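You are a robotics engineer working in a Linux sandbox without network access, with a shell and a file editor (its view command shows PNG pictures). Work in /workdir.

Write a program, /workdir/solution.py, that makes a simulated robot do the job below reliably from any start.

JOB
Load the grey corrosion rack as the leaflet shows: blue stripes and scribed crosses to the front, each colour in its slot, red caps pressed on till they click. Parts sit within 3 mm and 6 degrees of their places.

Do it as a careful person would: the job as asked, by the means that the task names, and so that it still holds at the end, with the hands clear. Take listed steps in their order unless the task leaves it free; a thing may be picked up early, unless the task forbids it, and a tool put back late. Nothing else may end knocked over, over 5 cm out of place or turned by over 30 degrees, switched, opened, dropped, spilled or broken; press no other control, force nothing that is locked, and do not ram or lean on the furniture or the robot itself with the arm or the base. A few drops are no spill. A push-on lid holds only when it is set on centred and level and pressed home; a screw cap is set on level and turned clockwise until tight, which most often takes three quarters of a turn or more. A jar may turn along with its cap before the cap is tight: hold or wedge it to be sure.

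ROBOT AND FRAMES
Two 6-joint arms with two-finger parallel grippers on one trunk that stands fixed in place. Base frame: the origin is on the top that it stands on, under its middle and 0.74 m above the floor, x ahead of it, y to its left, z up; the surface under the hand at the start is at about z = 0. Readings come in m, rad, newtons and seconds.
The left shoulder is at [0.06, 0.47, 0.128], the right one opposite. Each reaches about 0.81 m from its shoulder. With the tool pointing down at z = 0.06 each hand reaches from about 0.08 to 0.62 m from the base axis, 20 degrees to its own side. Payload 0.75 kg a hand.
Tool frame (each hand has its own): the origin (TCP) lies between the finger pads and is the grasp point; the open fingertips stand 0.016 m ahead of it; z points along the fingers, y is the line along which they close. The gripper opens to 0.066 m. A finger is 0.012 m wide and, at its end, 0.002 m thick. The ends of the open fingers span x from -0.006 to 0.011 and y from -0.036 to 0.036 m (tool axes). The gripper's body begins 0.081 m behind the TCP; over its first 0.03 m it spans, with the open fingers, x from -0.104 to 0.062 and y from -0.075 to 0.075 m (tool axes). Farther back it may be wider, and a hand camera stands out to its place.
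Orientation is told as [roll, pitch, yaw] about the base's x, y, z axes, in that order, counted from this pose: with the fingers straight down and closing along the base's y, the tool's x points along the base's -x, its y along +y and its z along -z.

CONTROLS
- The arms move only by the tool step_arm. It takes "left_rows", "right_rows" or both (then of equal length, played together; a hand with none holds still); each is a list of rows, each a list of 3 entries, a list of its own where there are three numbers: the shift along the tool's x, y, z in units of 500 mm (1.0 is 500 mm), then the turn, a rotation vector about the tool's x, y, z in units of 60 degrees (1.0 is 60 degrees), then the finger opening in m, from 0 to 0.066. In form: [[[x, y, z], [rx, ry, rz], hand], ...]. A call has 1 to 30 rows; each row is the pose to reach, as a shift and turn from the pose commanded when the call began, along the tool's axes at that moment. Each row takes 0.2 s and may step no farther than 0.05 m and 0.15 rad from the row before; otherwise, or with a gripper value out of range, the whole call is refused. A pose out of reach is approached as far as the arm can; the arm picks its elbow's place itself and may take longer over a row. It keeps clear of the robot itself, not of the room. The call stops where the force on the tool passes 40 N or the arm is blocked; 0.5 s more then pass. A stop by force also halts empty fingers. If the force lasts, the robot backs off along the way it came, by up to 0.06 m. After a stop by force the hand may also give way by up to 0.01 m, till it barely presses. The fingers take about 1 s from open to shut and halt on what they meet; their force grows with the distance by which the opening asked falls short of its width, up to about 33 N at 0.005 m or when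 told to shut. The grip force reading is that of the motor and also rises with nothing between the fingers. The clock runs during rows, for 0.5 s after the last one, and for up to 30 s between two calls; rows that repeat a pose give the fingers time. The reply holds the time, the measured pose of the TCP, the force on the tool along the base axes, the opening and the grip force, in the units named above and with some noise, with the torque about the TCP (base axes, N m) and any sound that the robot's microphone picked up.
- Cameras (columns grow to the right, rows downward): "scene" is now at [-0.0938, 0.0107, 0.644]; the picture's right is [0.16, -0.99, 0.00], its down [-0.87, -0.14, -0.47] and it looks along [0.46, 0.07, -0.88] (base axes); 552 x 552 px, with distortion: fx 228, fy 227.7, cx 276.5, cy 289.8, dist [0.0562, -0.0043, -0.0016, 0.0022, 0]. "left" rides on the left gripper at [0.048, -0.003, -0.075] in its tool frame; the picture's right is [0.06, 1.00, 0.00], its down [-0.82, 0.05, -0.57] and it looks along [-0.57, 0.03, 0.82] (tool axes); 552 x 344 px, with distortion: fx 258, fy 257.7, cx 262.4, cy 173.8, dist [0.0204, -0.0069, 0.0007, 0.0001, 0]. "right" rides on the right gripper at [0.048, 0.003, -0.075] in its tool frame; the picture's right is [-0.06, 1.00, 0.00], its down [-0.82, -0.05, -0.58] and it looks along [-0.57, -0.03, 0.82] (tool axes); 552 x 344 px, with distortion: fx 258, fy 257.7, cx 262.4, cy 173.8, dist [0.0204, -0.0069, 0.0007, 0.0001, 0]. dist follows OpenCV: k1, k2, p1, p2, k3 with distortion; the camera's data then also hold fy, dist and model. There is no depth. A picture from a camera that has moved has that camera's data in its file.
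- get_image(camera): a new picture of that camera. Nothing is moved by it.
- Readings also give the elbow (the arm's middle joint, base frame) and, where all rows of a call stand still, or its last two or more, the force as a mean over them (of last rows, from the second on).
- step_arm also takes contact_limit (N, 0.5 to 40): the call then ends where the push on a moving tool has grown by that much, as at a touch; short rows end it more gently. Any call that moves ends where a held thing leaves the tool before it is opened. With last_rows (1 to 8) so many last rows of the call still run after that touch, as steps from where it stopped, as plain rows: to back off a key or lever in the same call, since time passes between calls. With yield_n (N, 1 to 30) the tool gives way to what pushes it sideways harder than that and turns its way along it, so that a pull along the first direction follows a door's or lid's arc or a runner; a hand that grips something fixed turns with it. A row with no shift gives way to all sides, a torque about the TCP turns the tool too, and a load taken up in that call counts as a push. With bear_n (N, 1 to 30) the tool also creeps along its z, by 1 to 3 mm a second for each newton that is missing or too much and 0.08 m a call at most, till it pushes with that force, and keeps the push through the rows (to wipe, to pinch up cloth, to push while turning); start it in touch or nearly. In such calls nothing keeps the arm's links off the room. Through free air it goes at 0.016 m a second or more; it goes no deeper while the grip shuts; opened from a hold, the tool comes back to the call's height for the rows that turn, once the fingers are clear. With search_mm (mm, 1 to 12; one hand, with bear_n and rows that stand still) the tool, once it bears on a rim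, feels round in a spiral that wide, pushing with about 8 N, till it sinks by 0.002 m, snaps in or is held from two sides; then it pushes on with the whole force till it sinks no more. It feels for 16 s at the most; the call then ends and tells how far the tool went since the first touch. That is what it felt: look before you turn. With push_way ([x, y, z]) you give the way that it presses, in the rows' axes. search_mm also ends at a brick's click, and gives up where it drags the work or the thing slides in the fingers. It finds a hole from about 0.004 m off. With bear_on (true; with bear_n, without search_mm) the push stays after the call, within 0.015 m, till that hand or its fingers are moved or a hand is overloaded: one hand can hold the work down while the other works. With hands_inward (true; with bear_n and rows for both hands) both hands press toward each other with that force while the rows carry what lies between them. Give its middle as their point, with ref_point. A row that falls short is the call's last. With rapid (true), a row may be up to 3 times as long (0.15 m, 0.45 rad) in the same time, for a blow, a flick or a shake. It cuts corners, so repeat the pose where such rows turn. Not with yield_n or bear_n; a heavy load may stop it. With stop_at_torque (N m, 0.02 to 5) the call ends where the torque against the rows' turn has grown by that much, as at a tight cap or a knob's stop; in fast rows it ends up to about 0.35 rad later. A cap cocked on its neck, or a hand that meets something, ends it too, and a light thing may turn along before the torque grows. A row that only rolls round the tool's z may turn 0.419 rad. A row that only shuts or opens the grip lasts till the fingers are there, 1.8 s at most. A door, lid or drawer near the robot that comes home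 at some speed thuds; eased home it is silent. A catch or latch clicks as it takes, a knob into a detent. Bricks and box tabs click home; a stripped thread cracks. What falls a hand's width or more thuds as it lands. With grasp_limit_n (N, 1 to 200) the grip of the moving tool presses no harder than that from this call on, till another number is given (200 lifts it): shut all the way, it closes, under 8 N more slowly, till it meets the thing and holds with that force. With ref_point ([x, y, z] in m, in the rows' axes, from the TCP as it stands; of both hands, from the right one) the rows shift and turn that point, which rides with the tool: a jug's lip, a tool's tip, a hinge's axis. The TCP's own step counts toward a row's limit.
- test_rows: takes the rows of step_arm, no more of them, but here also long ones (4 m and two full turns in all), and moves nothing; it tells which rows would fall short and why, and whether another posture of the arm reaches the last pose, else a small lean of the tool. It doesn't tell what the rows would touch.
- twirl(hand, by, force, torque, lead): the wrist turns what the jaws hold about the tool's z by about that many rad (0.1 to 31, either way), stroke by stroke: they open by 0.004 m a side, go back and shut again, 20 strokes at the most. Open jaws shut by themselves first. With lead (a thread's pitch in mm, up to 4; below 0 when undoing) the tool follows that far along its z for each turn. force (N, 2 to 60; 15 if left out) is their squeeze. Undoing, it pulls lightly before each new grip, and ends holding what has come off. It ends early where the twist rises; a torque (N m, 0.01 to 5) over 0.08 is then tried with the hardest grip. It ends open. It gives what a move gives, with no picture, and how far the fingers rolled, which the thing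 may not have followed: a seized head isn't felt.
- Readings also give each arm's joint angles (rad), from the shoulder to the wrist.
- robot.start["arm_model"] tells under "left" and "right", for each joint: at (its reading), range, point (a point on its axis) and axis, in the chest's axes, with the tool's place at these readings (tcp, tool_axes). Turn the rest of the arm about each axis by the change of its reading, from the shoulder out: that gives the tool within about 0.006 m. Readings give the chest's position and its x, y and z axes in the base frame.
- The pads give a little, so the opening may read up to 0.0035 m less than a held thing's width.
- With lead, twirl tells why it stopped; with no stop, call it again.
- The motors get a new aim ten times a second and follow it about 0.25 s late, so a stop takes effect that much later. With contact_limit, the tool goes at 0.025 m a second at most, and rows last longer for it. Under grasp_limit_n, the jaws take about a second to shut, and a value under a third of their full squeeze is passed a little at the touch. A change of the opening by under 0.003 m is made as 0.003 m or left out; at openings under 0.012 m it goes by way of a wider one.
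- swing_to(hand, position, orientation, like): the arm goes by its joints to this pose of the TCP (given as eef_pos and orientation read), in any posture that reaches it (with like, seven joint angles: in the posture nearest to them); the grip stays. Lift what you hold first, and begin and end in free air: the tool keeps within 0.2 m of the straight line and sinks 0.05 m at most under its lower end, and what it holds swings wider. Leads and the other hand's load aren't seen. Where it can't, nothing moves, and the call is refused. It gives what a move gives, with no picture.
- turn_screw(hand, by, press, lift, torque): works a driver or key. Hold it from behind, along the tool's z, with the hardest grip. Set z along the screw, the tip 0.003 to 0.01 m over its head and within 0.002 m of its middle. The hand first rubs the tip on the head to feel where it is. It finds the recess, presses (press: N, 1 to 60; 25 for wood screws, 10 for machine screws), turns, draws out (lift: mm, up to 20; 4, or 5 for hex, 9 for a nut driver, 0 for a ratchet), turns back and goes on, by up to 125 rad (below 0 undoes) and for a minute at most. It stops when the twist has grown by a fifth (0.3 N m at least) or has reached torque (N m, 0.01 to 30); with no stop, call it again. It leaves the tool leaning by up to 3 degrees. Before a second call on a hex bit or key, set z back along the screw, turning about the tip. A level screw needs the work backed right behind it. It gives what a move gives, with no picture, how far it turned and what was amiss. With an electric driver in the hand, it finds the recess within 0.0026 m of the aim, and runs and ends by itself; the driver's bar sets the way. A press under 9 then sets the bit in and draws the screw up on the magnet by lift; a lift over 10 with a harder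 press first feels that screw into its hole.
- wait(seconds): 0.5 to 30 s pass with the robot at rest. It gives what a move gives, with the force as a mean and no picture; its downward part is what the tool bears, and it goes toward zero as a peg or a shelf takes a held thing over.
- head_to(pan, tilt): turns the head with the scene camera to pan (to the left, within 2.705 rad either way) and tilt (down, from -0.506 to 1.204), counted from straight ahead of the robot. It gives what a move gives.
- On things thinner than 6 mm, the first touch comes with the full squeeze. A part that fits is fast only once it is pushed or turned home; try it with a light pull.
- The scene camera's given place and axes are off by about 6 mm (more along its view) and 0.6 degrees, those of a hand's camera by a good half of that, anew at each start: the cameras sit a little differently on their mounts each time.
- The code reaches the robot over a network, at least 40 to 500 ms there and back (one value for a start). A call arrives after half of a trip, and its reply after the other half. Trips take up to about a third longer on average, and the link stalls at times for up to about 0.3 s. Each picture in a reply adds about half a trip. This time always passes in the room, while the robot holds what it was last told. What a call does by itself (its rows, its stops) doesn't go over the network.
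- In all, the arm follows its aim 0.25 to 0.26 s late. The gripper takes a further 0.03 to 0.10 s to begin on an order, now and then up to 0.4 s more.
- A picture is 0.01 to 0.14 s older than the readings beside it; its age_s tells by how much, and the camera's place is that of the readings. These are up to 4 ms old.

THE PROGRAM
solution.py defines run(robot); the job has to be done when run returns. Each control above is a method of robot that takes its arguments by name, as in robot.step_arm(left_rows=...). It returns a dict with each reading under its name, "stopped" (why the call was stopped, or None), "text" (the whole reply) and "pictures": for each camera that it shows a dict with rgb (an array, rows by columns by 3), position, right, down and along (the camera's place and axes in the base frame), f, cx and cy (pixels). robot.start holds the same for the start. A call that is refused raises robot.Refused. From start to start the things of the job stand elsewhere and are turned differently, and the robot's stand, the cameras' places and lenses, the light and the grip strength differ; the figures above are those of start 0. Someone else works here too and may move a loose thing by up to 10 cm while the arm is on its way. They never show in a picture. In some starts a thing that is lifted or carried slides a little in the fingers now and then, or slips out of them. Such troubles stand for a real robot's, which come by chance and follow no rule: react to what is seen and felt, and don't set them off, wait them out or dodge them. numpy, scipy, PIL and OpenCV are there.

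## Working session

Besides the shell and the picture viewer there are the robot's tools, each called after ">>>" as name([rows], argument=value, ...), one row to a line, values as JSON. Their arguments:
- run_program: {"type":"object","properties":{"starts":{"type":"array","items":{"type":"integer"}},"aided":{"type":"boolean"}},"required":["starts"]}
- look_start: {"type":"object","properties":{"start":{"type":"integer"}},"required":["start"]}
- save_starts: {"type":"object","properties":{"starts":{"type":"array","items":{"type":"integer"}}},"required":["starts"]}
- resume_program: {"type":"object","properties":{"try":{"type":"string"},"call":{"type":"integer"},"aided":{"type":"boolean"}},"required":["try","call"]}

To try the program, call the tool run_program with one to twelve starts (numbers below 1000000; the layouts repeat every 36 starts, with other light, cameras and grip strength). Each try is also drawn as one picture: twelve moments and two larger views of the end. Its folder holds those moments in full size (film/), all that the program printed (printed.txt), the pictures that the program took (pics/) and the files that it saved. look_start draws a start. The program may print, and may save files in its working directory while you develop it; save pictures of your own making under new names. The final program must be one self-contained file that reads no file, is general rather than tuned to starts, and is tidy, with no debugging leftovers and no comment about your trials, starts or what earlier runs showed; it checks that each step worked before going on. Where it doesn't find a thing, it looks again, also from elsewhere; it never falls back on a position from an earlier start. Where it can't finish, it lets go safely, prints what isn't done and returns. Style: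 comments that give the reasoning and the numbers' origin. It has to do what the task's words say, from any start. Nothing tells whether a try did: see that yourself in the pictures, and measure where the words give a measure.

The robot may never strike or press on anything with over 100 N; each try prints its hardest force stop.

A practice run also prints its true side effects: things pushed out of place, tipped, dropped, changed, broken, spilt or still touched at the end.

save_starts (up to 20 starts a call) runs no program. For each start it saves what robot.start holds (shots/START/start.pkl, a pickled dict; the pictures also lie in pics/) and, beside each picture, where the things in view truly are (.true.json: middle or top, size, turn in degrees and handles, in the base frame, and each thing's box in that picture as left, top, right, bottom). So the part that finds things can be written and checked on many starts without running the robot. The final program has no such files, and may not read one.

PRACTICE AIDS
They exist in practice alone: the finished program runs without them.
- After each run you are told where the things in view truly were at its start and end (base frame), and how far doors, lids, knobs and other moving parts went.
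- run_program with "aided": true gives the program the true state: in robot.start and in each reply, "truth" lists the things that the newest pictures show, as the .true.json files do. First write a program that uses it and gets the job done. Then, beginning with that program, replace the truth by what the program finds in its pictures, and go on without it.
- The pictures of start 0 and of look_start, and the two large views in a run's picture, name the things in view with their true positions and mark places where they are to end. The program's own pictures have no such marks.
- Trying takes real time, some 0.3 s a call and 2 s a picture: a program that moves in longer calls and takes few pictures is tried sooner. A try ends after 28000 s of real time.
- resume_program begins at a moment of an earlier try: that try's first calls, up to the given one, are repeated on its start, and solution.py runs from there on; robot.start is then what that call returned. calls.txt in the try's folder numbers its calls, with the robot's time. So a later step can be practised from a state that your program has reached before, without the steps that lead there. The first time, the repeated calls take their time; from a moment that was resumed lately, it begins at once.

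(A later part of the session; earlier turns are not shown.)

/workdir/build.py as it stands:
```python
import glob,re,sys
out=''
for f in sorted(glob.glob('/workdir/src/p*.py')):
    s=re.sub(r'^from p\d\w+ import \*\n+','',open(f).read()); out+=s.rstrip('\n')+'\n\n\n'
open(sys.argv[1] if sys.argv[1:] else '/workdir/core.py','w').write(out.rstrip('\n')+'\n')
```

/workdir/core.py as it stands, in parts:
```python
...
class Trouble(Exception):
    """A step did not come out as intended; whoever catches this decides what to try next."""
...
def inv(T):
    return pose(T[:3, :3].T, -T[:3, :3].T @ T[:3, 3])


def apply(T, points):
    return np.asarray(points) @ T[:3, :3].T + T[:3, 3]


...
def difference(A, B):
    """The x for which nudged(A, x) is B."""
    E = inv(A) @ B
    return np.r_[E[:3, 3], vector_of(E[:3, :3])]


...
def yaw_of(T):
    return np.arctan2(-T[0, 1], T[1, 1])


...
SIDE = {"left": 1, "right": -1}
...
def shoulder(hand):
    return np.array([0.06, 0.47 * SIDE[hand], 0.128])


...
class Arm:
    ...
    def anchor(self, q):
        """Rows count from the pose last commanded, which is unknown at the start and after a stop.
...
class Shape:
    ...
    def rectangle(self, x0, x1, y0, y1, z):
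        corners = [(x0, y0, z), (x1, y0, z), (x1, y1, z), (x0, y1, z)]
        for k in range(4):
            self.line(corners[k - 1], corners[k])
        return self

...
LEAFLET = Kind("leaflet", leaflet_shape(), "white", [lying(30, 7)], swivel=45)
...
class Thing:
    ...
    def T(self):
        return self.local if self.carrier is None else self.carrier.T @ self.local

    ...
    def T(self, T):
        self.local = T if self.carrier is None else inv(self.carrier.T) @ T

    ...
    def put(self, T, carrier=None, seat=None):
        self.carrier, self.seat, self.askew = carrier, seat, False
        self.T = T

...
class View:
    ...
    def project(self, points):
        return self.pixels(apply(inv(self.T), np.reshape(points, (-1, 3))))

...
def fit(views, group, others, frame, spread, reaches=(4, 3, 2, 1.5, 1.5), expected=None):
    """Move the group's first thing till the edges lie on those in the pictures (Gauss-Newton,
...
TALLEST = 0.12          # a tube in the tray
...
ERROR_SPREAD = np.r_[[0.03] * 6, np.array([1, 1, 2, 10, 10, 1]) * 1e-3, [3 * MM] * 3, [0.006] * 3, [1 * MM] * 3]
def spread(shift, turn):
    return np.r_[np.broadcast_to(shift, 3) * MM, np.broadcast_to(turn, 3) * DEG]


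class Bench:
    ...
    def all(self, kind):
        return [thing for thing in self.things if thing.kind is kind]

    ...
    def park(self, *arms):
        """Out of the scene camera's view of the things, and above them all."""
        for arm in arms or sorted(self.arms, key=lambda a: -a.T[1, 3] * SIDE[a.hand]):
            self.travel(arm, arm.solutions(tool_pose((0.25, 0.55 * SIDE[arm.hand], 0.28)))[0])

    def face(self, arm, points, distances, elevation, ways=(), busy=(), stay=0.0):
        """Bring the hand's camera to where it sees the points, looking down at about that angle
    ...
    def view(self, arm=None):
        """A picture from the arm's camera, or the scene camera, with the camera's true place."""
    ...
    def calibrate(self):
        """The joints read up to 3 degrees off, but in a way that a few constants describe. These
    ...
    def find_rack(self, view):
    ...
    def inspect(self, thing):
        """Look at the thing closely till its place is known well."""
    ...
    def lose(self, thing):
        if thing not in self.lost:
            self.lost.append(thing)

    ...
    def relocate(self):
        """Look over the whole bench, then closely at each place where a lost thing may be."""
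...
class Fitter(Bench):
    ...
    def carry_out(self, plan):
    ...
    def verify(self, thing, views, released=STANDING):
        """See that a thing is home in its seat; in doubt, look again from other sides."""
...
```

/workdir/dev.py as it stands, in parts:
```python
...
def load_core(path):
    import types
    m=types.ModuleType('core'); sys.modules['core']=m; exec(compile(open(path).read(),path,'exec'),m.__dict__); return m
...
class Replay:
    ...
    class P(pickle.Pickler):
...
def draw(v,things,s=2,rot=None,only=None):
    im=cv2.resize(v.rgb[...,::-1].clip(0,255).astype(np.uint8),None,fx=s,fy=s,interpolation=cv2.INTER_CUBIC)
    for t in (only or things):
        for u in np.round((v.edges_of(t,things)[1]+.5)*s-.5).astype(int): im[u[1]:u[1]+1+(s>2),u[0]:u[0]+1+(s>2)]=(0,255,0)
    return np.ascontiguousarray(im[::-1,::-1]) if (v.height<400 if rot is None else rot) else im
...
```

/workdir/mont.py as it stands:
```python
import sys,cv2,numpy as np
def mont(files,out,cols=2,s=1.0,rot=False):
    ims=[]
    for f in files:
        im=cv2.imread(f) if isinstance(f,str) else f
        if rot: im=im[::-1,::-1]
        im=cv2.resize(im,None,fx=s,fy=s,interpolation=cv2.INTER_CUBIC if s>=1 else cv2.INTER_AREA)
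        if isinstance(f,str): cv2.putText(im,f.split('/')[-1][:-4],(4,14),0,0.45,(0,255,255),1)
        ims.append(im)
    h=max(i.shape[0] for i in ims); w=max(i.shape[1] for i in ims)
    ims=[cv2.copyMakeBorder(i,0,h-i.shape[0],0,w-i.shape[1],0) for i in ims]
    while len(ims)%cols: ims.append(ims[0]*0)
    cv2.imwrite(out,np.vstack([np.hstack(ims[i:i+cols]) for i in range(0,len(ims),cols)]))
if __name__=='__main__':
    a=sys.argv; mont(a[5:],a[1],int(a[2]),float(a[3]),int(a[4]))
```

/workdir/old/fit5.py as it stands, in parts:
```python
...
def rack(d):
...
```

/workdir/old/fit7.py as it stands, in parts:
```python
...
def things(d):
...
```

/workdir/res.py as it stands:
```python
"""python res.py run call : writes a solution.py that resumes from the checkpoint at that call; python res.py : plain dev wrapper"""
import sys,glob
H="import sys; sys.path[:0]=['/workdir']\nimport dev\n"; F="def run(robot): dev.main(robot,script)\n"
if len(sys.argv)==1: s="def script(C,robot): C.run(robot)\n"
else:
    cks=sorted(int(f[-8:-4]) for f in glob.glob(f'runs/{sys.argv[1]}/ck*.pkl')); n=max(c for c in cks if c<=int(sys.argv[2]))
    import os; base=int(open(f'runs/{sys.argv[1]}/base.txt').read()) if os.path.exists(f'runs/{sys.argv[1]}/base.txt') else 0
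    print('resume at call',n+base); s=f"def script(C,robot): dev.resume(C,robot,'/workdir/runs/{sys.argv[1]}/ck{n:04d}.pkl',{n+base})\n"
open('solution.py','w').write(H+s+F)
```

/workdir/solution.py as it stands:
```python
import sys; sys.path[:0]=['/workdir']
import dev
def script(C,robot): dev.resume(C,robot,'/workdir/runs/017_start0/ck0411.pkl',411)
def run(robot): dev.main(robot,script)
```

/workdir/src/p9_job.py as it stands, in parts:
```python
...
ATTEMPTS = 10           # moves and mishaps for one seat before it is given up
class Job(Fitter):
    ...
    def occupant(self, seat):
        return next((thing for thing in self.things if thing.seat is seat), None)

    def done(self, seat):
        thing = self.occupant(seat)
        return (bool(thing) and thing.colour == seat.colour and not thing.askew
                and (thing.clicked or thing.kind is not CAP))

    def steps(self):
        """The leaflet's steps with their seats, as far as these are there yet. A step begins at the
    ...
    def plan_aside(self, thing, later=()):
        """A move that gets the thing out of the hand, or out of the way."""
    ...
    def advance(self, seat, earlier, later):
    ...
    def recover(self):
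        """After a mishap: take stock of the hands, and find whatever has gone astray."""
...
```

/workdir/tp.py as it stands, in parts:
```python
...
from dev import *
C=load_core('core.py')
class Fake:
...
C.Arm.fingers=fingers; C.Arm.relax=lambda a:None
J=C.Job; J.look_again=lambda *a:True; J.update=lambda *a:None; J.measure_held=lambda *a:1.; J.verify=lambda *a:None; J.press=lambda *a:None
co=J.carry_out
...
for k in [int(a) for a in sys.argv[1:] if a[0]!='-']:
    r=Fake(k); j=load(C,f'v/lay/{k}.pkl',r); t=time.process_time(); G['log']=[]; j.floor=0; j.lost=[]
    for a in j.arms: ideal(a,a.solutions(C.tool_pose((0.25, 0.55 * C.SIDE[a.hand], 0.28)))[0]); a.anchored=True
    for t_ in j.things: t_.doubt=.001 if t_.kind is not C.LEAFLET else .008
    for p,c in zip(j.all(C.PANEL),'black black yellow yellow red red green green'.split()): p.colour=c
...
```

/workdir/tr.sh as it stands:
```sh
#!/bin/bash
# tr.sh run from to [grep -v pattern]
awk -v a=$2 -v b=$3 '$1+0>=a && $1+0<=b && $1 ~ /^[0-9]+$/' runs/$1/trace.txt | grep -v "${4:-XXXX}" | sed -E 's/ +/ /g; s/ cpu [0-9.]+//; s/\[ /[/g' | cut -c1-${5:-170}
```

View /workdir/runs/018_start0/film.png

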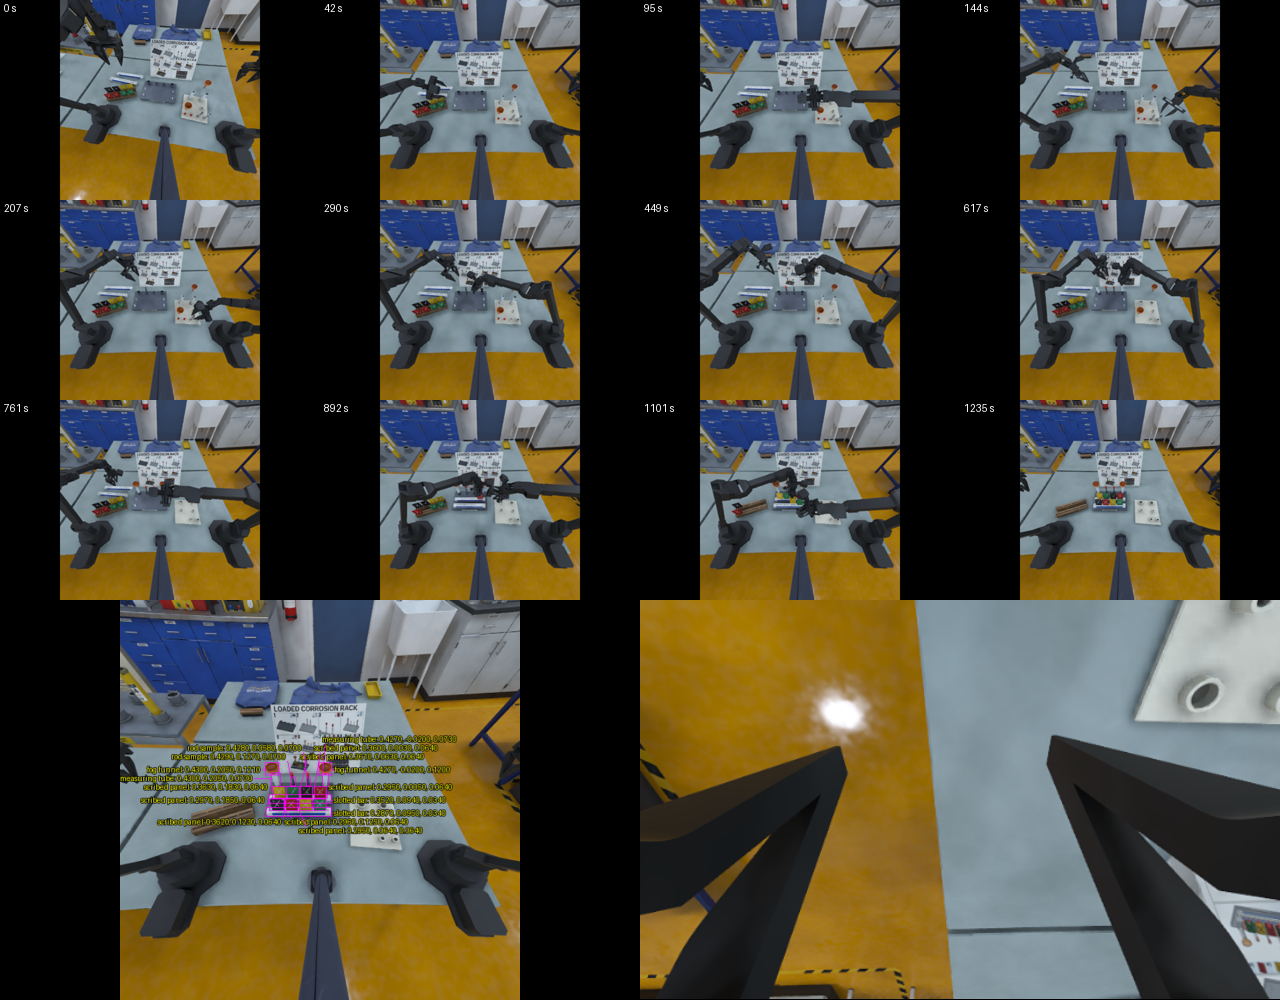

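```bash
cd /workdir && ./tr.sh 018_start0 176 184 'fit rack\|fit bar' 120 | uniq | head -30; python - <<'E'
import cv2,numpy as np
a=cv2.imread('/workdir/runs/018_start0/film/11_1235s.png'); print(a.shape); h=a.shape[0]/552
a=cv2.resize(a[int(135*h):int(310*h),int(165*h):int(350*h)],(600,568),interpolation=cv2.INTER_CUBIC)
b=cv2.resize(cv2.imread('/workdir/runs/018_start0/ov/0199.jpg'),(911,568)); cv2.imwrite('/workdir/v/a.png',np.hstack([a,b]))
E
```

```text
 178 1184 fit black panel 2v 0.55 [-0.1 0. 1.2 0.2 -0. -0.9]
 178 1184 fit black panel 2v 0.58 [-0.3 0. 1.2 0.2 0.2 -0.9]
 178 1184 measure_held -> False
 179 1188 line [-0.5 0.9 0.5] 2mrad gap 1.0 
 180 1190 line [0.1 -0.2 -0.6] 3mrad gap 1.0 
 181 1193 line [0.8 -6.5 6.6] 24mrad gap 1.0 
 182 1196 line [-0.1 1.1 -0.6] 3mrad gap 1.0 
 184 1196 fit black panel 2v 0.70 [-2.4 -0.4 -1.7 -0.2 6.9 -0.5]
 184 1196 fit black panel 2v 0.71 [-2.5 -0.5 -1.7 -0.3 6.8 -0.4]
 184 1196 fit black panel 2v 0.73 [0.9 0.2 -0.8 -0. -0.7 0.7]
 184 1196 fit black panel 2v 0.52 [-1.9 -0.4 -0.8 -0. 10.1 -0.6]
 184 1196 fit black panel 2v 0.72 [0.9 0.2 -0.8 0. -10.7 0.7]
 184 1196 fit black panel 2v 0.42 [-1. -0. 1.7 -0.4 12.2 -0.2]
 184 1196 fit black panel 2v 0.71 [-2.2 -0.4 -6.7 -0.2 6.8 -0.5]
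 184 1196 fit black panel 2v 0.75 [0.6 0.2 -4.5 -0.1 -0.7 1. ]
 184 1196 fit black panel 2v 0.47 [2.5 -0.2 -2.7 -0.5 1.1 -0. ]
 184 1196 fit black panel 2v 0.73 [1.1 0.2 -5.8 0. -10.7 0.7]
 184 1196 fit black panel 2v 0.38 [-2.5 -0.3 -3.5 0.1 14.7 -0. ]
 184 1196 fit black panel 2v 0.66 [0.7 -1.1 -7.4 -1. 3.4 -0.5]
 184 1196 fit black panel 2v 0.66 [0.9 0.2 -5.2 -0. -0.9 0.8]
 184 1196 fit black panel 2v 0.40 [1.2 -0.3 -7.4 0.1 2.5 0.1]
 184 1196 fit black panel 2v 0.72 [1.3 0.2 -10.8 0. -10.7 0.7]
 184 1196 fit black panel 2v 0.40 [-2.1 -0.3 -7.3 0.2 16.3 -0. ]
 184 1196 fit black panel 2v 0.55 [0.9 -0.1 3.4 -0.1 0.6 -0. ]
 184 1196 fit black panel 2v 0.74 [0.7 0.2 4.2 -0. -0.7 0.7]
 184 1196 fit black panel 2v 0.46 [0.5 -0.1 4.2 -0.2 6.7 0.1]
 184 1196 fit black panel 2v 0.73 [0.7 0.2 4.2 0. -10.7 0.7]
 184 1196 fit black panel 2v 0.69 [-2.5 -0.4 3.4 -0. 24. -0.5]
 184 1196 measure_held -> True
 184 1196 PRINT panel: the black panel has slid in the fingers
(400, 640, 3)
```

View /workdir/v/a.png

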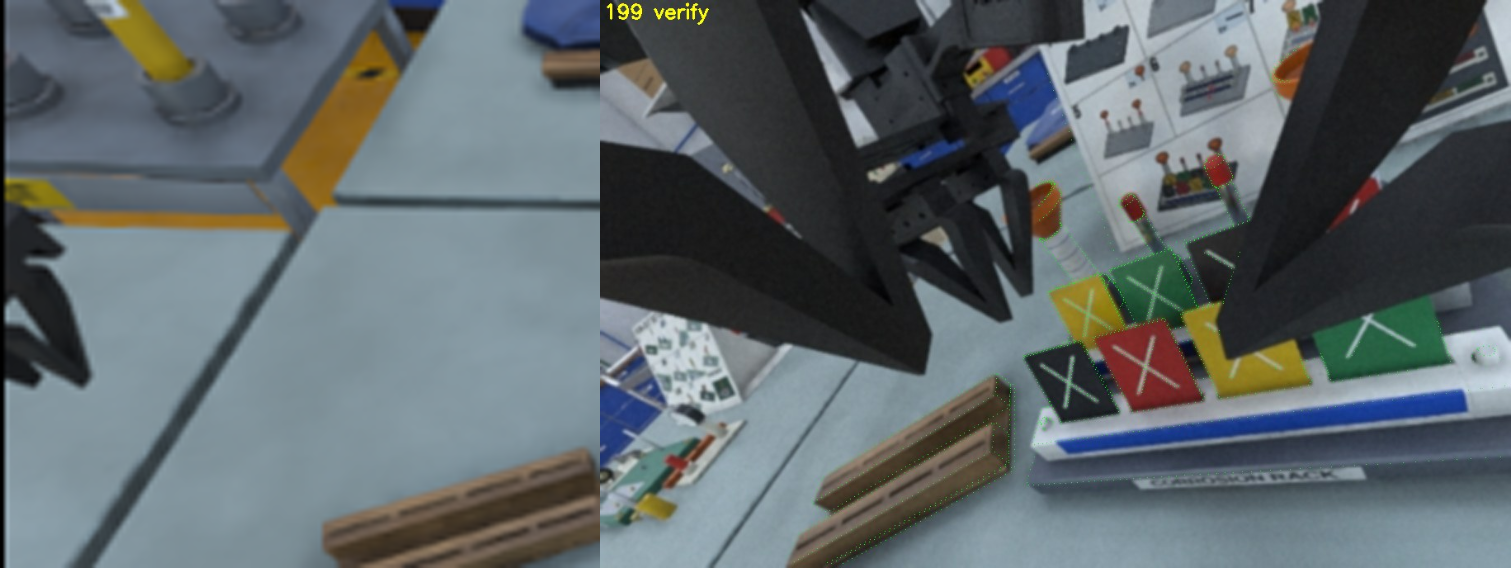

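```bash
cd /workdir && python res.py && sed -i 's/J.measure_held=lambda \*a:1\./J.measure_held=lambda *a:False/' tp.py && sed -i 's/^    for t_ in j.things: t_.doubt=/    for a in j.arms: a.trim=np.zeros((2,6))\n    for t_ in j.things: t_.askew=False; t_.doubt=/' tp.py && sed -i "s#C=load_core('core.py')#C=load_core(os.environ.get('CORE','core.py'))#" tp.py && cp core.py v/core_tp.py && (for k in $(seq 9 17) $(seq 22 35); do echo $k; done | CORE=v/core_tp.py xargs -P2 -I{} sh -c 'timeout 400 python tp.py {} || echo {} TIMEOUT' > v/tp.txt 2>&1 &) ; echo started
```

```text
started
```

```bash
cd /workdir && python pa.py <<'E'
@@ 7
    def survey(self):
...
        leaflet = self.all(LEAFLET)[0]
====
    def survey(self, tilt):
        self.things, self.lost, self.sources, self.floor = [], [], [], TALLEST
        self.scene_error = np.zeros(6)
        for arm in self.arms:
            arm.errors = np.zeros(len(ERROR_SPREAD))
            arm.anchor(arm.q)
        self.park()
        self.robot.head_to(pan=0.0, tilt=tilt)
        self.robot.wait(seconds=0.5)
        self.find_rack(self.view())
        seen = self.rack.T
        self.calibrate()
        true, self.rack.T, view = self.rack.T, seen, self.view()
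        if not self.stayed(view, self.rack):
            raise Trouble("the rack was moved while the arms were measured on it")
        # Correct the scene camera by where the rack truly is (its errors: 6 mm and 0.6 degrees).
        nominal = view.T
        fit([view], [self.rack], self.things, view.T, spread(8, 0.8), (6, 4, 3, 2, 1.5, 1.5), true)
        view.T, self.rack.T = true @ inv(self.rack.T) @ view.T, true
        self.scene_error = difference(nominal, view.T)
@@ 7
            if funnel not in self.lost and not self.inspect(funnel):
                self.lose(funnel)
        self.floor = 0.0
        if self.lost:
            self.relocate()
====
            if funnel not in self.lost and not self.inspect(funnel):
                self.lose(funnel)
        self.floor = 0.0
@@ 7
    def stayed(self, view, thing):
====
    def drop(self, thing):
        """The thing has fallen somewhere."""
        thing.put(thing.T)
        self.things.remove(thing)
        self.lose(thing)

    def stayed(self, view, thing):
@@ 8
            self.lose(thing)
            raise Trouble(f"the {thing} is not in its seat")
====
            self.drop(thing)
            raise Trouble(f"the {thing} is not in its seat")
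@@ 9
                    thing.put(thing.T)
                    arm.held, arm.load = None, 0.0
                    self.things.remove(thing)
                    self.lose(thing)
====
                    self.drop(thing)
                    arm.held, arm.load = None, 0.0
@@ 9
    def load(self):
...

====
    def review(self):
        """Look over the rack from both sides, in case something was knocked after it went in."""
        corners = apply(self.rack.T, np.array(list(product((-0.08, 0.08), (-0.12, 0.12), [0.09]))))
        self.park()
        for arm in self.arms:
            self.face(arm, corners, (0.3, 0.36), 45, [yaw_of(self.rack.T) - 0.5 * SIDE[arm.hand]])
        views = [self.view(arm) for arm in self.arms]
        self.tie(views, self.rack)
        for seat in filter(self.done, self.all_seats()):
            self.verify(self.occupant(seat), views)

    def load(self):
        """Work at the first seat that is not done yet, till none is left and a last look agrees."""
        mishap = bool(self.lost)
        while True:
            seats = self.all_seats()
            pending = [seat for seat in seats if not self.done(seat) and self.attempts[seat] < ATTEMPTS]
            seat = pending[0] if pending else None
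            self.attempts[seat] += 1
            if self.attempts[seat] > ATTEMPTS:
                raise Trouble("the last look over the rack did not succeed")
            try:
                if mishap:
                    self.recover()
                    mishap = False
                elif seat:
                    k = seats.index(seat)
                    self.advance(seat, seats[:k], [s for s in seats[k + 1:] if s.kind is seat.kind])
                else:
                    return self.review()
            except Trouble as trouble:
                print(f"Trying again, as {trouble}.")
                mishap = True

    def begin(self):
        """Survey the bench; if that fails, once more with the head held otherwise."""
        for tilt in (1.0, 1.1, 0.9):
            try:
                return self.survey(tilt)
            except Trouble as trouble:
                print(f"Looking again, as {trouble}.")
        raise Trouble("the bench could not be surveyed")

    def leave(self):
        """Set down whatever is still held, and take the hands away."""
        for arm in self.arms:
            for _ in range(3):
                try:
                    if not arm.anchored:
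                        arm.anchor(arm.q)
                    if arm.held:
                        self.carry_out(self.plan_aside(arm.held))
                    self.park(arm)
                    break
                except Trouble as trouble:
                    print(f"While leaving, {trouble}.")

    def report(self):
        if not self.things or not self.sources:
            return print("Not done: the whole job.")
        undone = [name for name, (count, seats) in self.steps().items() if sum(map(self.done, seats)) < count]
        print("Not done: " + ", ".join(undone) + "." if undone else "The rack is loaded.")

    def finish(self):
        try:
            self.load()
        except Trouble as trouble:
            print(f"Giving up, as {trouble}.")
        self.leave()
        self.report()


def run(robot):
    job = Job(robot)
    job.begin()
    job.finish()
@@ 9
    # ---- deciding ---
====
    def all_seats(self):
        return [seat for step in self.steps().values() for seat in step]

    # ---- deciding ---
@@ 9
        undone = [name for name, (count, seats) in self.steps().items() if sum(map(self.done, seats)) < count]
====
        undone = [name for name, seats in self.steps().items() if len(seats) < 2 or not all(map(self.done, seats))]
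@@ 8
    def tie(self, views, seat):
        """Correct the pictures' cameras on what the seat stands on; returns the first one's change."""
        base, own = seat.carrier, views[0].T
====
    def tie(self, views, base):
        """Correct the cameras on this thing, or on what carries it; returns the first one's change."""
        own = views[0].T
@@ 8
        return views, self.tie(views, seat)
====
        return views, self.tie(views, seat.carrier)
@@ 8
                self.tie(views, thing.seat)
====
                self.tie(views, thing.carrier)
E
tail -12 src/p9_job.py; sleep 420; cat v/tp.txt
```

```text
        try:
            self.load()
        except Trouble as trouble:
            print(f"Giving up, as {trouble}.")
        self.leave()
        self.report()


def run(robot):
    job = Job(robot)
    job.begin()
    job.finish()
10 rR2 rR1 cL2 cR8 tL3 tR0 fL4 fR1 bL3 bL1 pL2 pL1 pL1 pL2 pL1 pL0 pL0 pL1 cpu 16
11 rR0 rR0 cR7 [cap: no hand can bring a cap to its seat] tR1 tR0 fR1 [funnel: no hand can bring a funnel to its seat] bL2 bR2 bL2 pL2 pR1 pL3 pL3 pL2 pR3 pR1 pL1 pL1 cpu 323
12 rR0 rR0 cR1 cR7 tR1 tR0 fR1 fR0 bL2 bR3 bL2 pL1 pR2 pL4 pL3 pL2 pR4 pL3 pL1 pL1 cpu 25
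13 rR0 rR0 cR2 cR1 tR1 tR0 fR1 fR0 bL2 bR3 bL3 pL1 pR2 pL3 pR1 pL2 pR2 pL2 pL1 pL1 cpu 26
9 TIMEOUT
14 rR0 rR0 cR7 cR7 tR1 tR0 fL1 fR0 bR3 bL2 pL3 pL2 pL2 pL2 pL2 pL1 pL0 pL1 cpu 21
15 rR1 rR0 cR2 cR7 tR3 tR0 fR3 fR0 bL3 bL1 pL2 pL1 pL1 pL2 pL0 pL0 pL1 pL1 cpu 19
```

```bash
cd /workdir && sleep 500; cat v/tp.txt | tail -n +8; pgrep -fa tp.py | head -3
```

```text
16 rR1 rR0 cR6 cR7 tR2 tR0 fL0 fR0 bL3 bL2 pL3 pL1 pL1 pL2 pL1 pL0 pL0 pL1 cpu 19
17 rR0 rR0 cR7 cR8 tR1 tR0 fR1 fR0 bL2 bR3 bL2 pL6 pL3 pR1 pL2 pR2 pL2 pL1 pL1 cpu 32
22 rR0 rR0 cR7 [cap: no hand can bring a cap to its seat] tR1 tR0 fR1 fR0 bL2 bR2 bL2 pL1 pR2 pL3 pR2 pL2 pR3 pL2 pL1 pL1 cpu 295
24 rR0 rR0 cR2 cR7 tR1 tR0 fL1 fR0 bL1 bR3 bL1 pL4 pL1 pL2 pL2 pL2 pL0 pL0 pL1 cpu 27
23 rR0 rR0 cR7 [cap: no hand can bring a cap to its seat] tR1 tR0 fR1 fR0 bL4 bL2 pL4 pL2 pL2 pL2 pL2 pL0 pL0 pL1 cpu 326
25 rR0 rR0 cR2 cR7 tR1 tR0 fL1 fR0 bL2 bR3 bL3 pL1 pR2 pL3 pR1 pL2 pR2 pL2 pL1 pL1 cpu 22
27 rR0 rR0 cR2 cR7 tR1 tR0 fL1 fR0 bL1 bR3 bL3 pL4 pL2 pL2 pL2 pL2 pL1 pL0 pL1 cpu 22
28 rR1 rR0 cR2 cR7 tR2 tR0 fL1 fR0 bL3 bL1 pL3 pL1 pL1 pL2 pL1 pL0 pL0 pL1 cpu 17
26 rR0 rR0 cR6 cR7 tR1 tR0 fR1 fR0 bL3* bR3 bL2 pL6 pL3 pR1 pL2 pR2 pL2 pL1 pL1 cpu 47
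30 rR2 rR1 cR6 cR7 tL2 tR0 fL0 fR1 bL3 bL2 pL2 pL1 pL1 pL2 pL1 pL0 pL0 pL1 cpu 17
29 rR0 rR0 cR2 cR7 tR1 tR0 fR1 fR0 bL2 bR3 bL3* bL2 pL6 pL3 pR1 pL2 pR2 pL2 pL1 pL1 cpu 32
32 rR1 rR0 cR3 cR7 tR3 tR0 fR3 fR0 bL3 bL2 [bar: the left arm has no free way] bL3 bL2* [panel: the left arm has no free way] bL2* bL2* bL2* bL2* bL2* bL2* bL2* cpu 27
31 rR0 rR0 cR7 cR7 tR1 tR0 fR1 [funnel: no hand can bring a funnel to its seat] bL2* bR3 bL1* bL2 pL1 pR1 pL3 pR1 pL2 pR1 pL2 pL1 pL1 cpu 53
33 rR1 rR0 cR7 cR7 tR2 tR0 fR2 fR0 bL3 bL4* bL1 pL3 pL1 pL1 pL2 pL1 pL0 pL0 pL1 cpu 21
34 rR0 rR0 cR1 cR1 tR1 tR0 fR2 fR0 bL1 bR3 bL2 pL4 pL2 pL2 pL2 pL2 pL1 pL0 pL1 cpu 15
35 rR0 rR0 cR6 cR7 tR1 tR0 fL1 fR0 bL2 bR3 [bar: no hand can bring a bar to its seat] pL9 pL3 pR3 pL2 cpu 57
```

```bash
cd /workdir && cat > lay.py <<'E'
"""top views of truth layouts"""
from dev import *
from mont import mont
C=load_core('core.py'); ims=[]
col={'rack':(110,110,110),'tray':(170,220,230),'stand':(60,100,150),'bar':(255,200,150),'cap':(0,0,255),'funnel':(0,140,255),'leaflet':(235,235,235),'rod':(0,0,0),'tube':(200,0,200),'panel':(0,160,0)}
for k in sys.argv[1:]:
    j=load(C,f'v/lay/{k}.pkl',None); im=np.full((330,620,3),255,np.uint8); px=lambda P:np.c_[310-P[:,1]*450,325-P[:,0]*450].astype(np.int32)
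    for t in sorted(j.things,key=lambda t:-t.shape.radius):
        for h in t.shape.hulls: cv2.fillConvexPoly(im,cv2.convexHull(px(C.apply(t.T,h))),col[t.kind.name])
    for h in C.SIDE:
        c=tuple(px(C.shoulder(h)[None])[0].tolist()); cv2.circle(im,c,49,0,1); cv2.circle(im,c,int(.58*450),(180,180,180),1)
    cv2.putText(im,k,(290,320),0,.8,0,2); cv2.rectangle(im,(0,0),(619,329),0); ims.append(im)
    print(k,*[f'{t.kind.name[0]}{(t.middle*1e3).round().astype(int).tolist()}{"" if t.T[2,2]>.9 else "lying"+str(t.T[:3,2].round(1).tolist())}' for t in j.things if t.kind in (C.CAP,C.FUNNEL,C.BAR)])
mont(ims,'v/a.png',2,1)
E
python lay.py 9 11 22 23 31 32 35 26
```

```text
9 b[183, 256, 11] b[467, 271, 11] f[159, -93, 36] f[537, -323, 36] c[219, -474, 17]lying[-0.8, -0.6, 0.0] c[295, -288, 7]lying[1.0, 0.2, -0.0]
11 b[372, 256, 11] b[485, 232, 11] f[448, -568, 36] f[633, -297, 36] c[249, -362, 17]lying[0.8, -0.6, -0.0] c[250, -299, 7]lying[-0.5, -0.8, 0.0]
22 b[423, 245, 11] b[496, 242, 11] f[624, -360, 36] f[411, -553, 36] c[272, -372, 17]lying[0.8, 0.6, -0.0] c[280, -298, 7]lying[1.0, 0.1, 0.0]
23 b[331, 357, 11] b[470, 264, 11] f[347, -307, 46] f[36, -242, 36] c[300, -322, 17]lying[0.6, 0.8, 0.0] c[293, -367, 17]lying[0.7, 0.7, 0.0]
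31 b[432, 416, 11] b[539, 249, 11] f[96, -253, 36] f[440, -308, 16]lying[0.3, 0.9, 0.3] c[332, -350, 17]lying[0.3, -1.0, 0.0] c[332, -384, 17]lying[0.8, -0.7, 0.0]
32 b[381, 378, 11] b[550, 327, 11] f[301, -394, 36] f[90, -265, 36] c[230, -238, 20] c[210, -140, 7]lying[0.7, -0.7, -0.0]
35 b[456, 222, 11] b[658, 206, 11] f[189, -116, 36] f[353, -624, 36] c[275, -387, 17]lying[1.0, -0.3, 0.0] c[278, -289, 7]lying[-0.0, -1.0, 0.0]
26 b[430, 268, 11] b[481, 237, 11] f[181, -175, 36] f[462, -352, 46] c[366, -431, 17]lying[0.7, -0.7, -0.0] c[336, -342, 7]lying[0.1, -1.0, 0.0]
```

View /workdir/v/a.png

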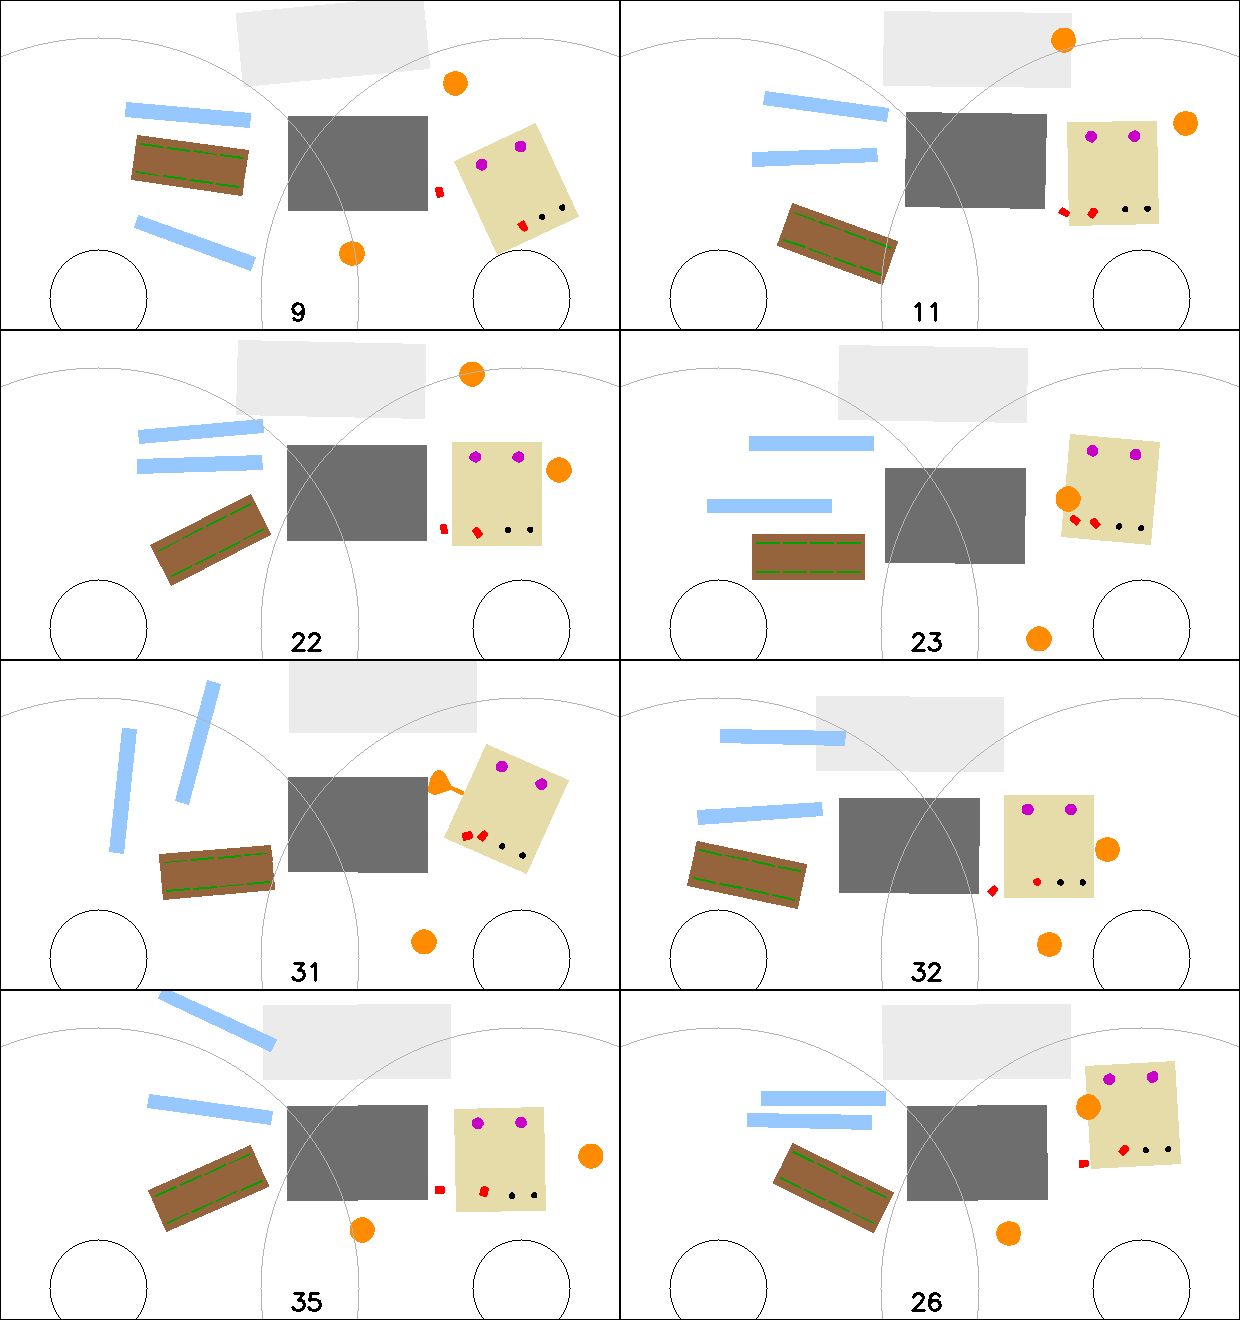

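```bash
cd /workdir && python - <<'E'
from dev import *
from mont import mont
C=load_core('core.py'); ims=[]
for k in (11,32,35,31):
    j=load(C,f'v/lay/{k}.pkl',None); s=pickle.load(open(f'shots/{k}/start.pkl','rb'))
    if os.path.exists(f'runs/008_start{k}/scene.pkl'): s=pickle.load(open(f'runs/008_start{k}/scene.pkl','rb'))
    v=C.View(s['pictures']['scene']); im=draw(v,j.things,3,only=j.all(C.LEAFLET)+j.all(C.BAR)+j.all(C.FUNNEL)); u=(v.project(np.array([.5,0,0.05]))[0]*3).astype(int)
    im=cv2.copyMakeBorder(im,400,400,400,400,0); ims.append(im[u[1]+400-290:u[1]+400+170,u[0]+400-370:u[0]+400+370]); L=j.all(C.LEAFLET)[0]; print(k,L.T[:3,3],C.yaw_of(L.T)*57.3)
mont(ims,'v/a.png',2,1)
E
```

```text
11 [ 0.5 -0.1  0. ] -0.880310615893152
32 [0.5 0.  0. ] -0.2768625518739583
35 [ 0.5 -0.1  0. ] 0.21388422480011277
31 [ 0.6 -0.2  0. ] 0.26117694935530467
```

View /workdir/v/a.png

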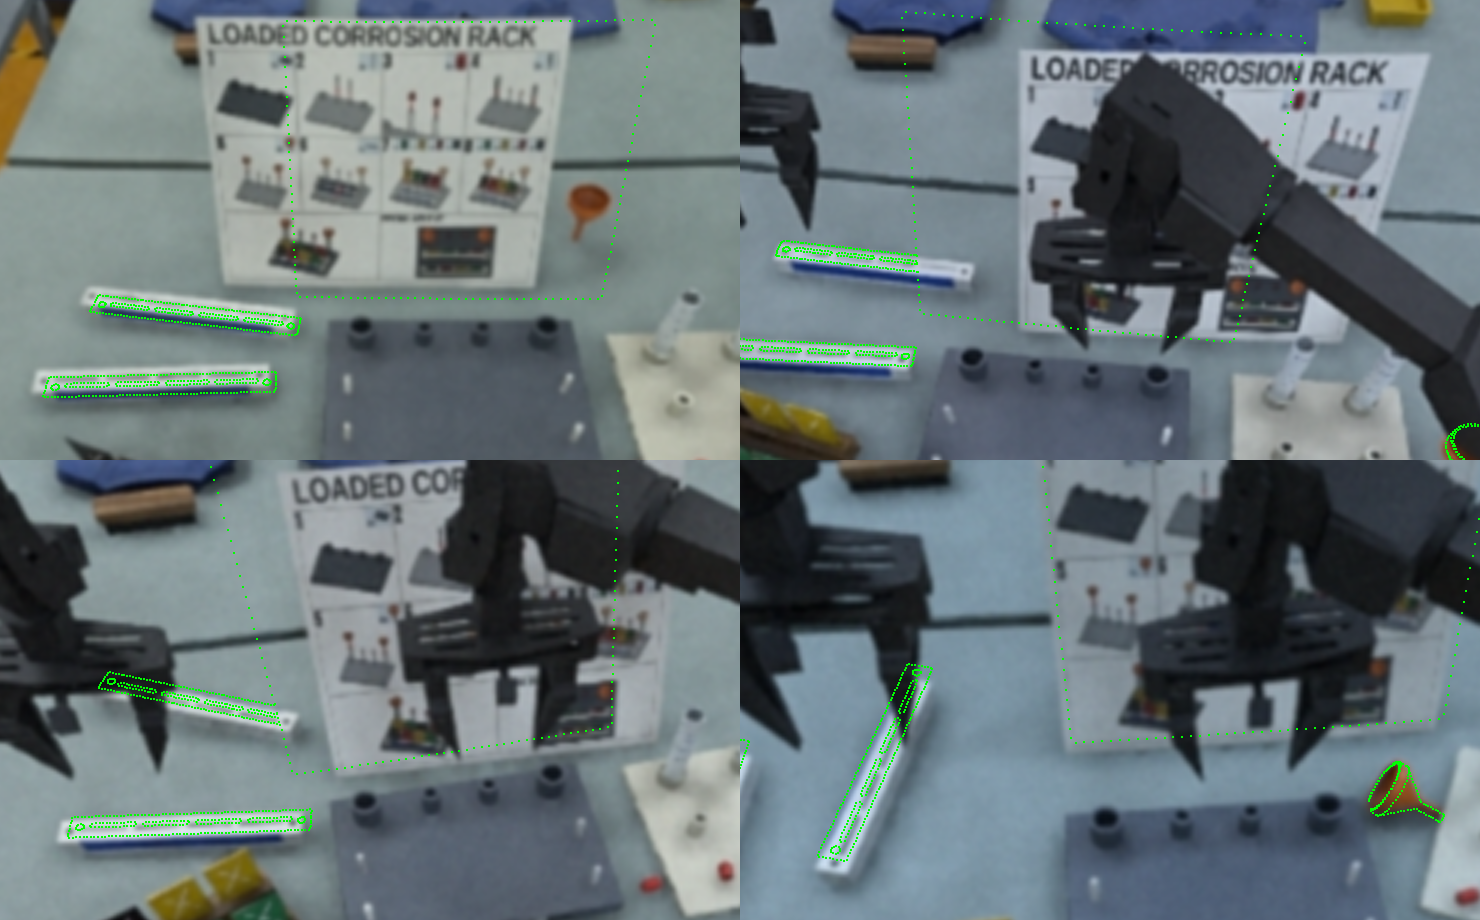

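```bash
cd /workdir && cat mklay.py | head -40; grep -n "GRIPS\|plan_move\|\.release" src/*.py tp.py | cut -c1-140
```

```text
"""Build truth-based layouts (v/lay/K.pkl) for the offline planner test."""
from dev import *
import json
from mont import mont
C=load_core('core.py'); os.makedirs('v/lay',exist_ok=True)
class F:
    def __init__(s,k):
        s.start=s.pic=pickle.load(open(f'shots/{k}/start.pkl','rb'))
        if os.path.exists(f'runs/008_start{k}/scene.pkl'): s.pic=pickle.load(open(f'runs/008_start{k}/scene.pkl','rb'))
    def get_image(s,camera): return s.pic
for k in map(int,sys.argv[1:]):
    tr={}
    for kk in (k,k+36,k+72):
      for f in glob.glob(f'shots/{kk}/pics/*.true.json'):
        for t in json.load(open(f))['things']: tr[t['name'],tuple(t['centre'])]=t
    by=lambda n:[t for t in tr.values() if t['name']==n]
    r=F(k); j=C.Job(r)
    if r.pic is not r.start:
        for a in j.arms: a.q=a.solutions(C.tool_pose((0.25, 0.55 * C.SIDE[a.hand], 0.28)))[0]
    v=j.view(); j.find_rack(v); j.find_parts(v)
    P=np.array([t['centre'] for t in by('scribed panel')]); old=j.stand.T
    sy=np.radians(by('scribed panel')[0]['yaw']+90)
    if len(P)==8: j.stand.T=C.at(*P.mean(0)[:2],0,sy)
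    tb=np.array([t['centre'] for t in by('measuring tube')]); ty=np.radians(by('measuring tube')[0]['yaw']+90); oldt=j.tray.T
    if len(tb)==2: j.tray.T=C.at(*tb.mean(0)[:2],0,ty)@C.at(-.082)
    d=[x for x in ((j.stand.T-old)[:3,3],(j.tray.T-oldt)[:3,3]) if np.linalg.norm(x)<.04]; d=np.mean(d,0) if d else np.zeros(3)
    j.rack.T=C.shifted(j.rack.T,d); L=j.all(C.LEAFLET)[0]; L.T=C.shifted(L.T,d)
    for b,t in zip(j.all(C.BAR),by('slotted bar')): b.put(C.at(*t['centre'][:2],0,np.radians(t['yaw']+90)))
    for b,t in zip(j.all(C.FUNNEL),by('fog funnel')):
        if t['tilt']<5: b.put(C.at(*t['centre'][:2],t['centre'][2]-.036))
        else: print('lying',t,[f.T[:3,2] for f in j.all(C.FUNNEL)])
    rel=C.inv(j.rack.T)@L.T
    if rel[0,3]<.15 or abs(rel[1,3])>.13: L.T=j.rack.T@C.at(.165)@C.LEAFLET.rests[0]
    for c,xy in zip(j.all(C.CAP),((-.08,.025),(-.08,.074))):
        if c in j.lost: c.put(j.tray.T@C.at(*xy,.01),j.tray); print('cap lost')
    for f in j.all(C.FUNNEL):
        if f in j.lost and np.allclose(f.T,np.eye(4)): f.put(C.at(.5,-.5))
    print(k,len(P),len(tb),len(by('slotted bar')),len(by('fog funnel')),'lost',*j.lost,'tray off',round(np.linalg.norm((j.tray.T-oldt)[:3,3])*1e3),'stand off',round(np.linalg.norm((j.stand.T-old)[:3,3])*1e3),flush=True,end=' | ')
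    for a in j.arms: a.reply=None
    save(C,j,f'v/lay/{k}.pkl',r)
src/p2_arm.py:23:        self.held, self.load, self.release, self.clicked = None, 0.0, WIDE_OPEN, False
src/p6_plan.py:21:GRIPS = {
src/p6_plan.py:170:    grip, found = GRIPS[thing.kind], []
src/p6_plan.py:232:def plan_move(arms, thing, seat, obstacles, limit, source=None):
src/p6_plan.py:242:    choices = [Grasp(0.0, thing.local, holder.release)] if holder else grasps(thing)
src/p8_job.py:33:        grip = GRIPS[thing.kind]
src/p8_job.py:46:        arm.held, arm.load, arm.release = thing, grip.mass, grasp.opening
src/p8_job.py:145:        arm.fingers(arm.release)
src/p9_job.py:92:            plan = thing in free and plan_move(self.arms, thing, seat, self.obstacles(), limit - undoing)
src/p9_job.py:97:                second = plan_move(self.arms, thing, seat, self.obstacles(), limit - DETOUR, relay)
src/p9_job.py:98:                first = second and plan_move(self.arms, thing, relay, self.obstacles(), limit - DETOUR - second.cost)
src/p9_job.py:112:                plan = plan_move(self.arms, thing, relay, self.obstacles(), limit)
src/p9_job.py:141:                if not arm.grips(GRIPS[thing.kind].width * MM):
tp.py:15:def fingers(arm,o,**k): arm.gap=o if o else (C.GRIPS[G['k']].width-.7)*1e-3
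```

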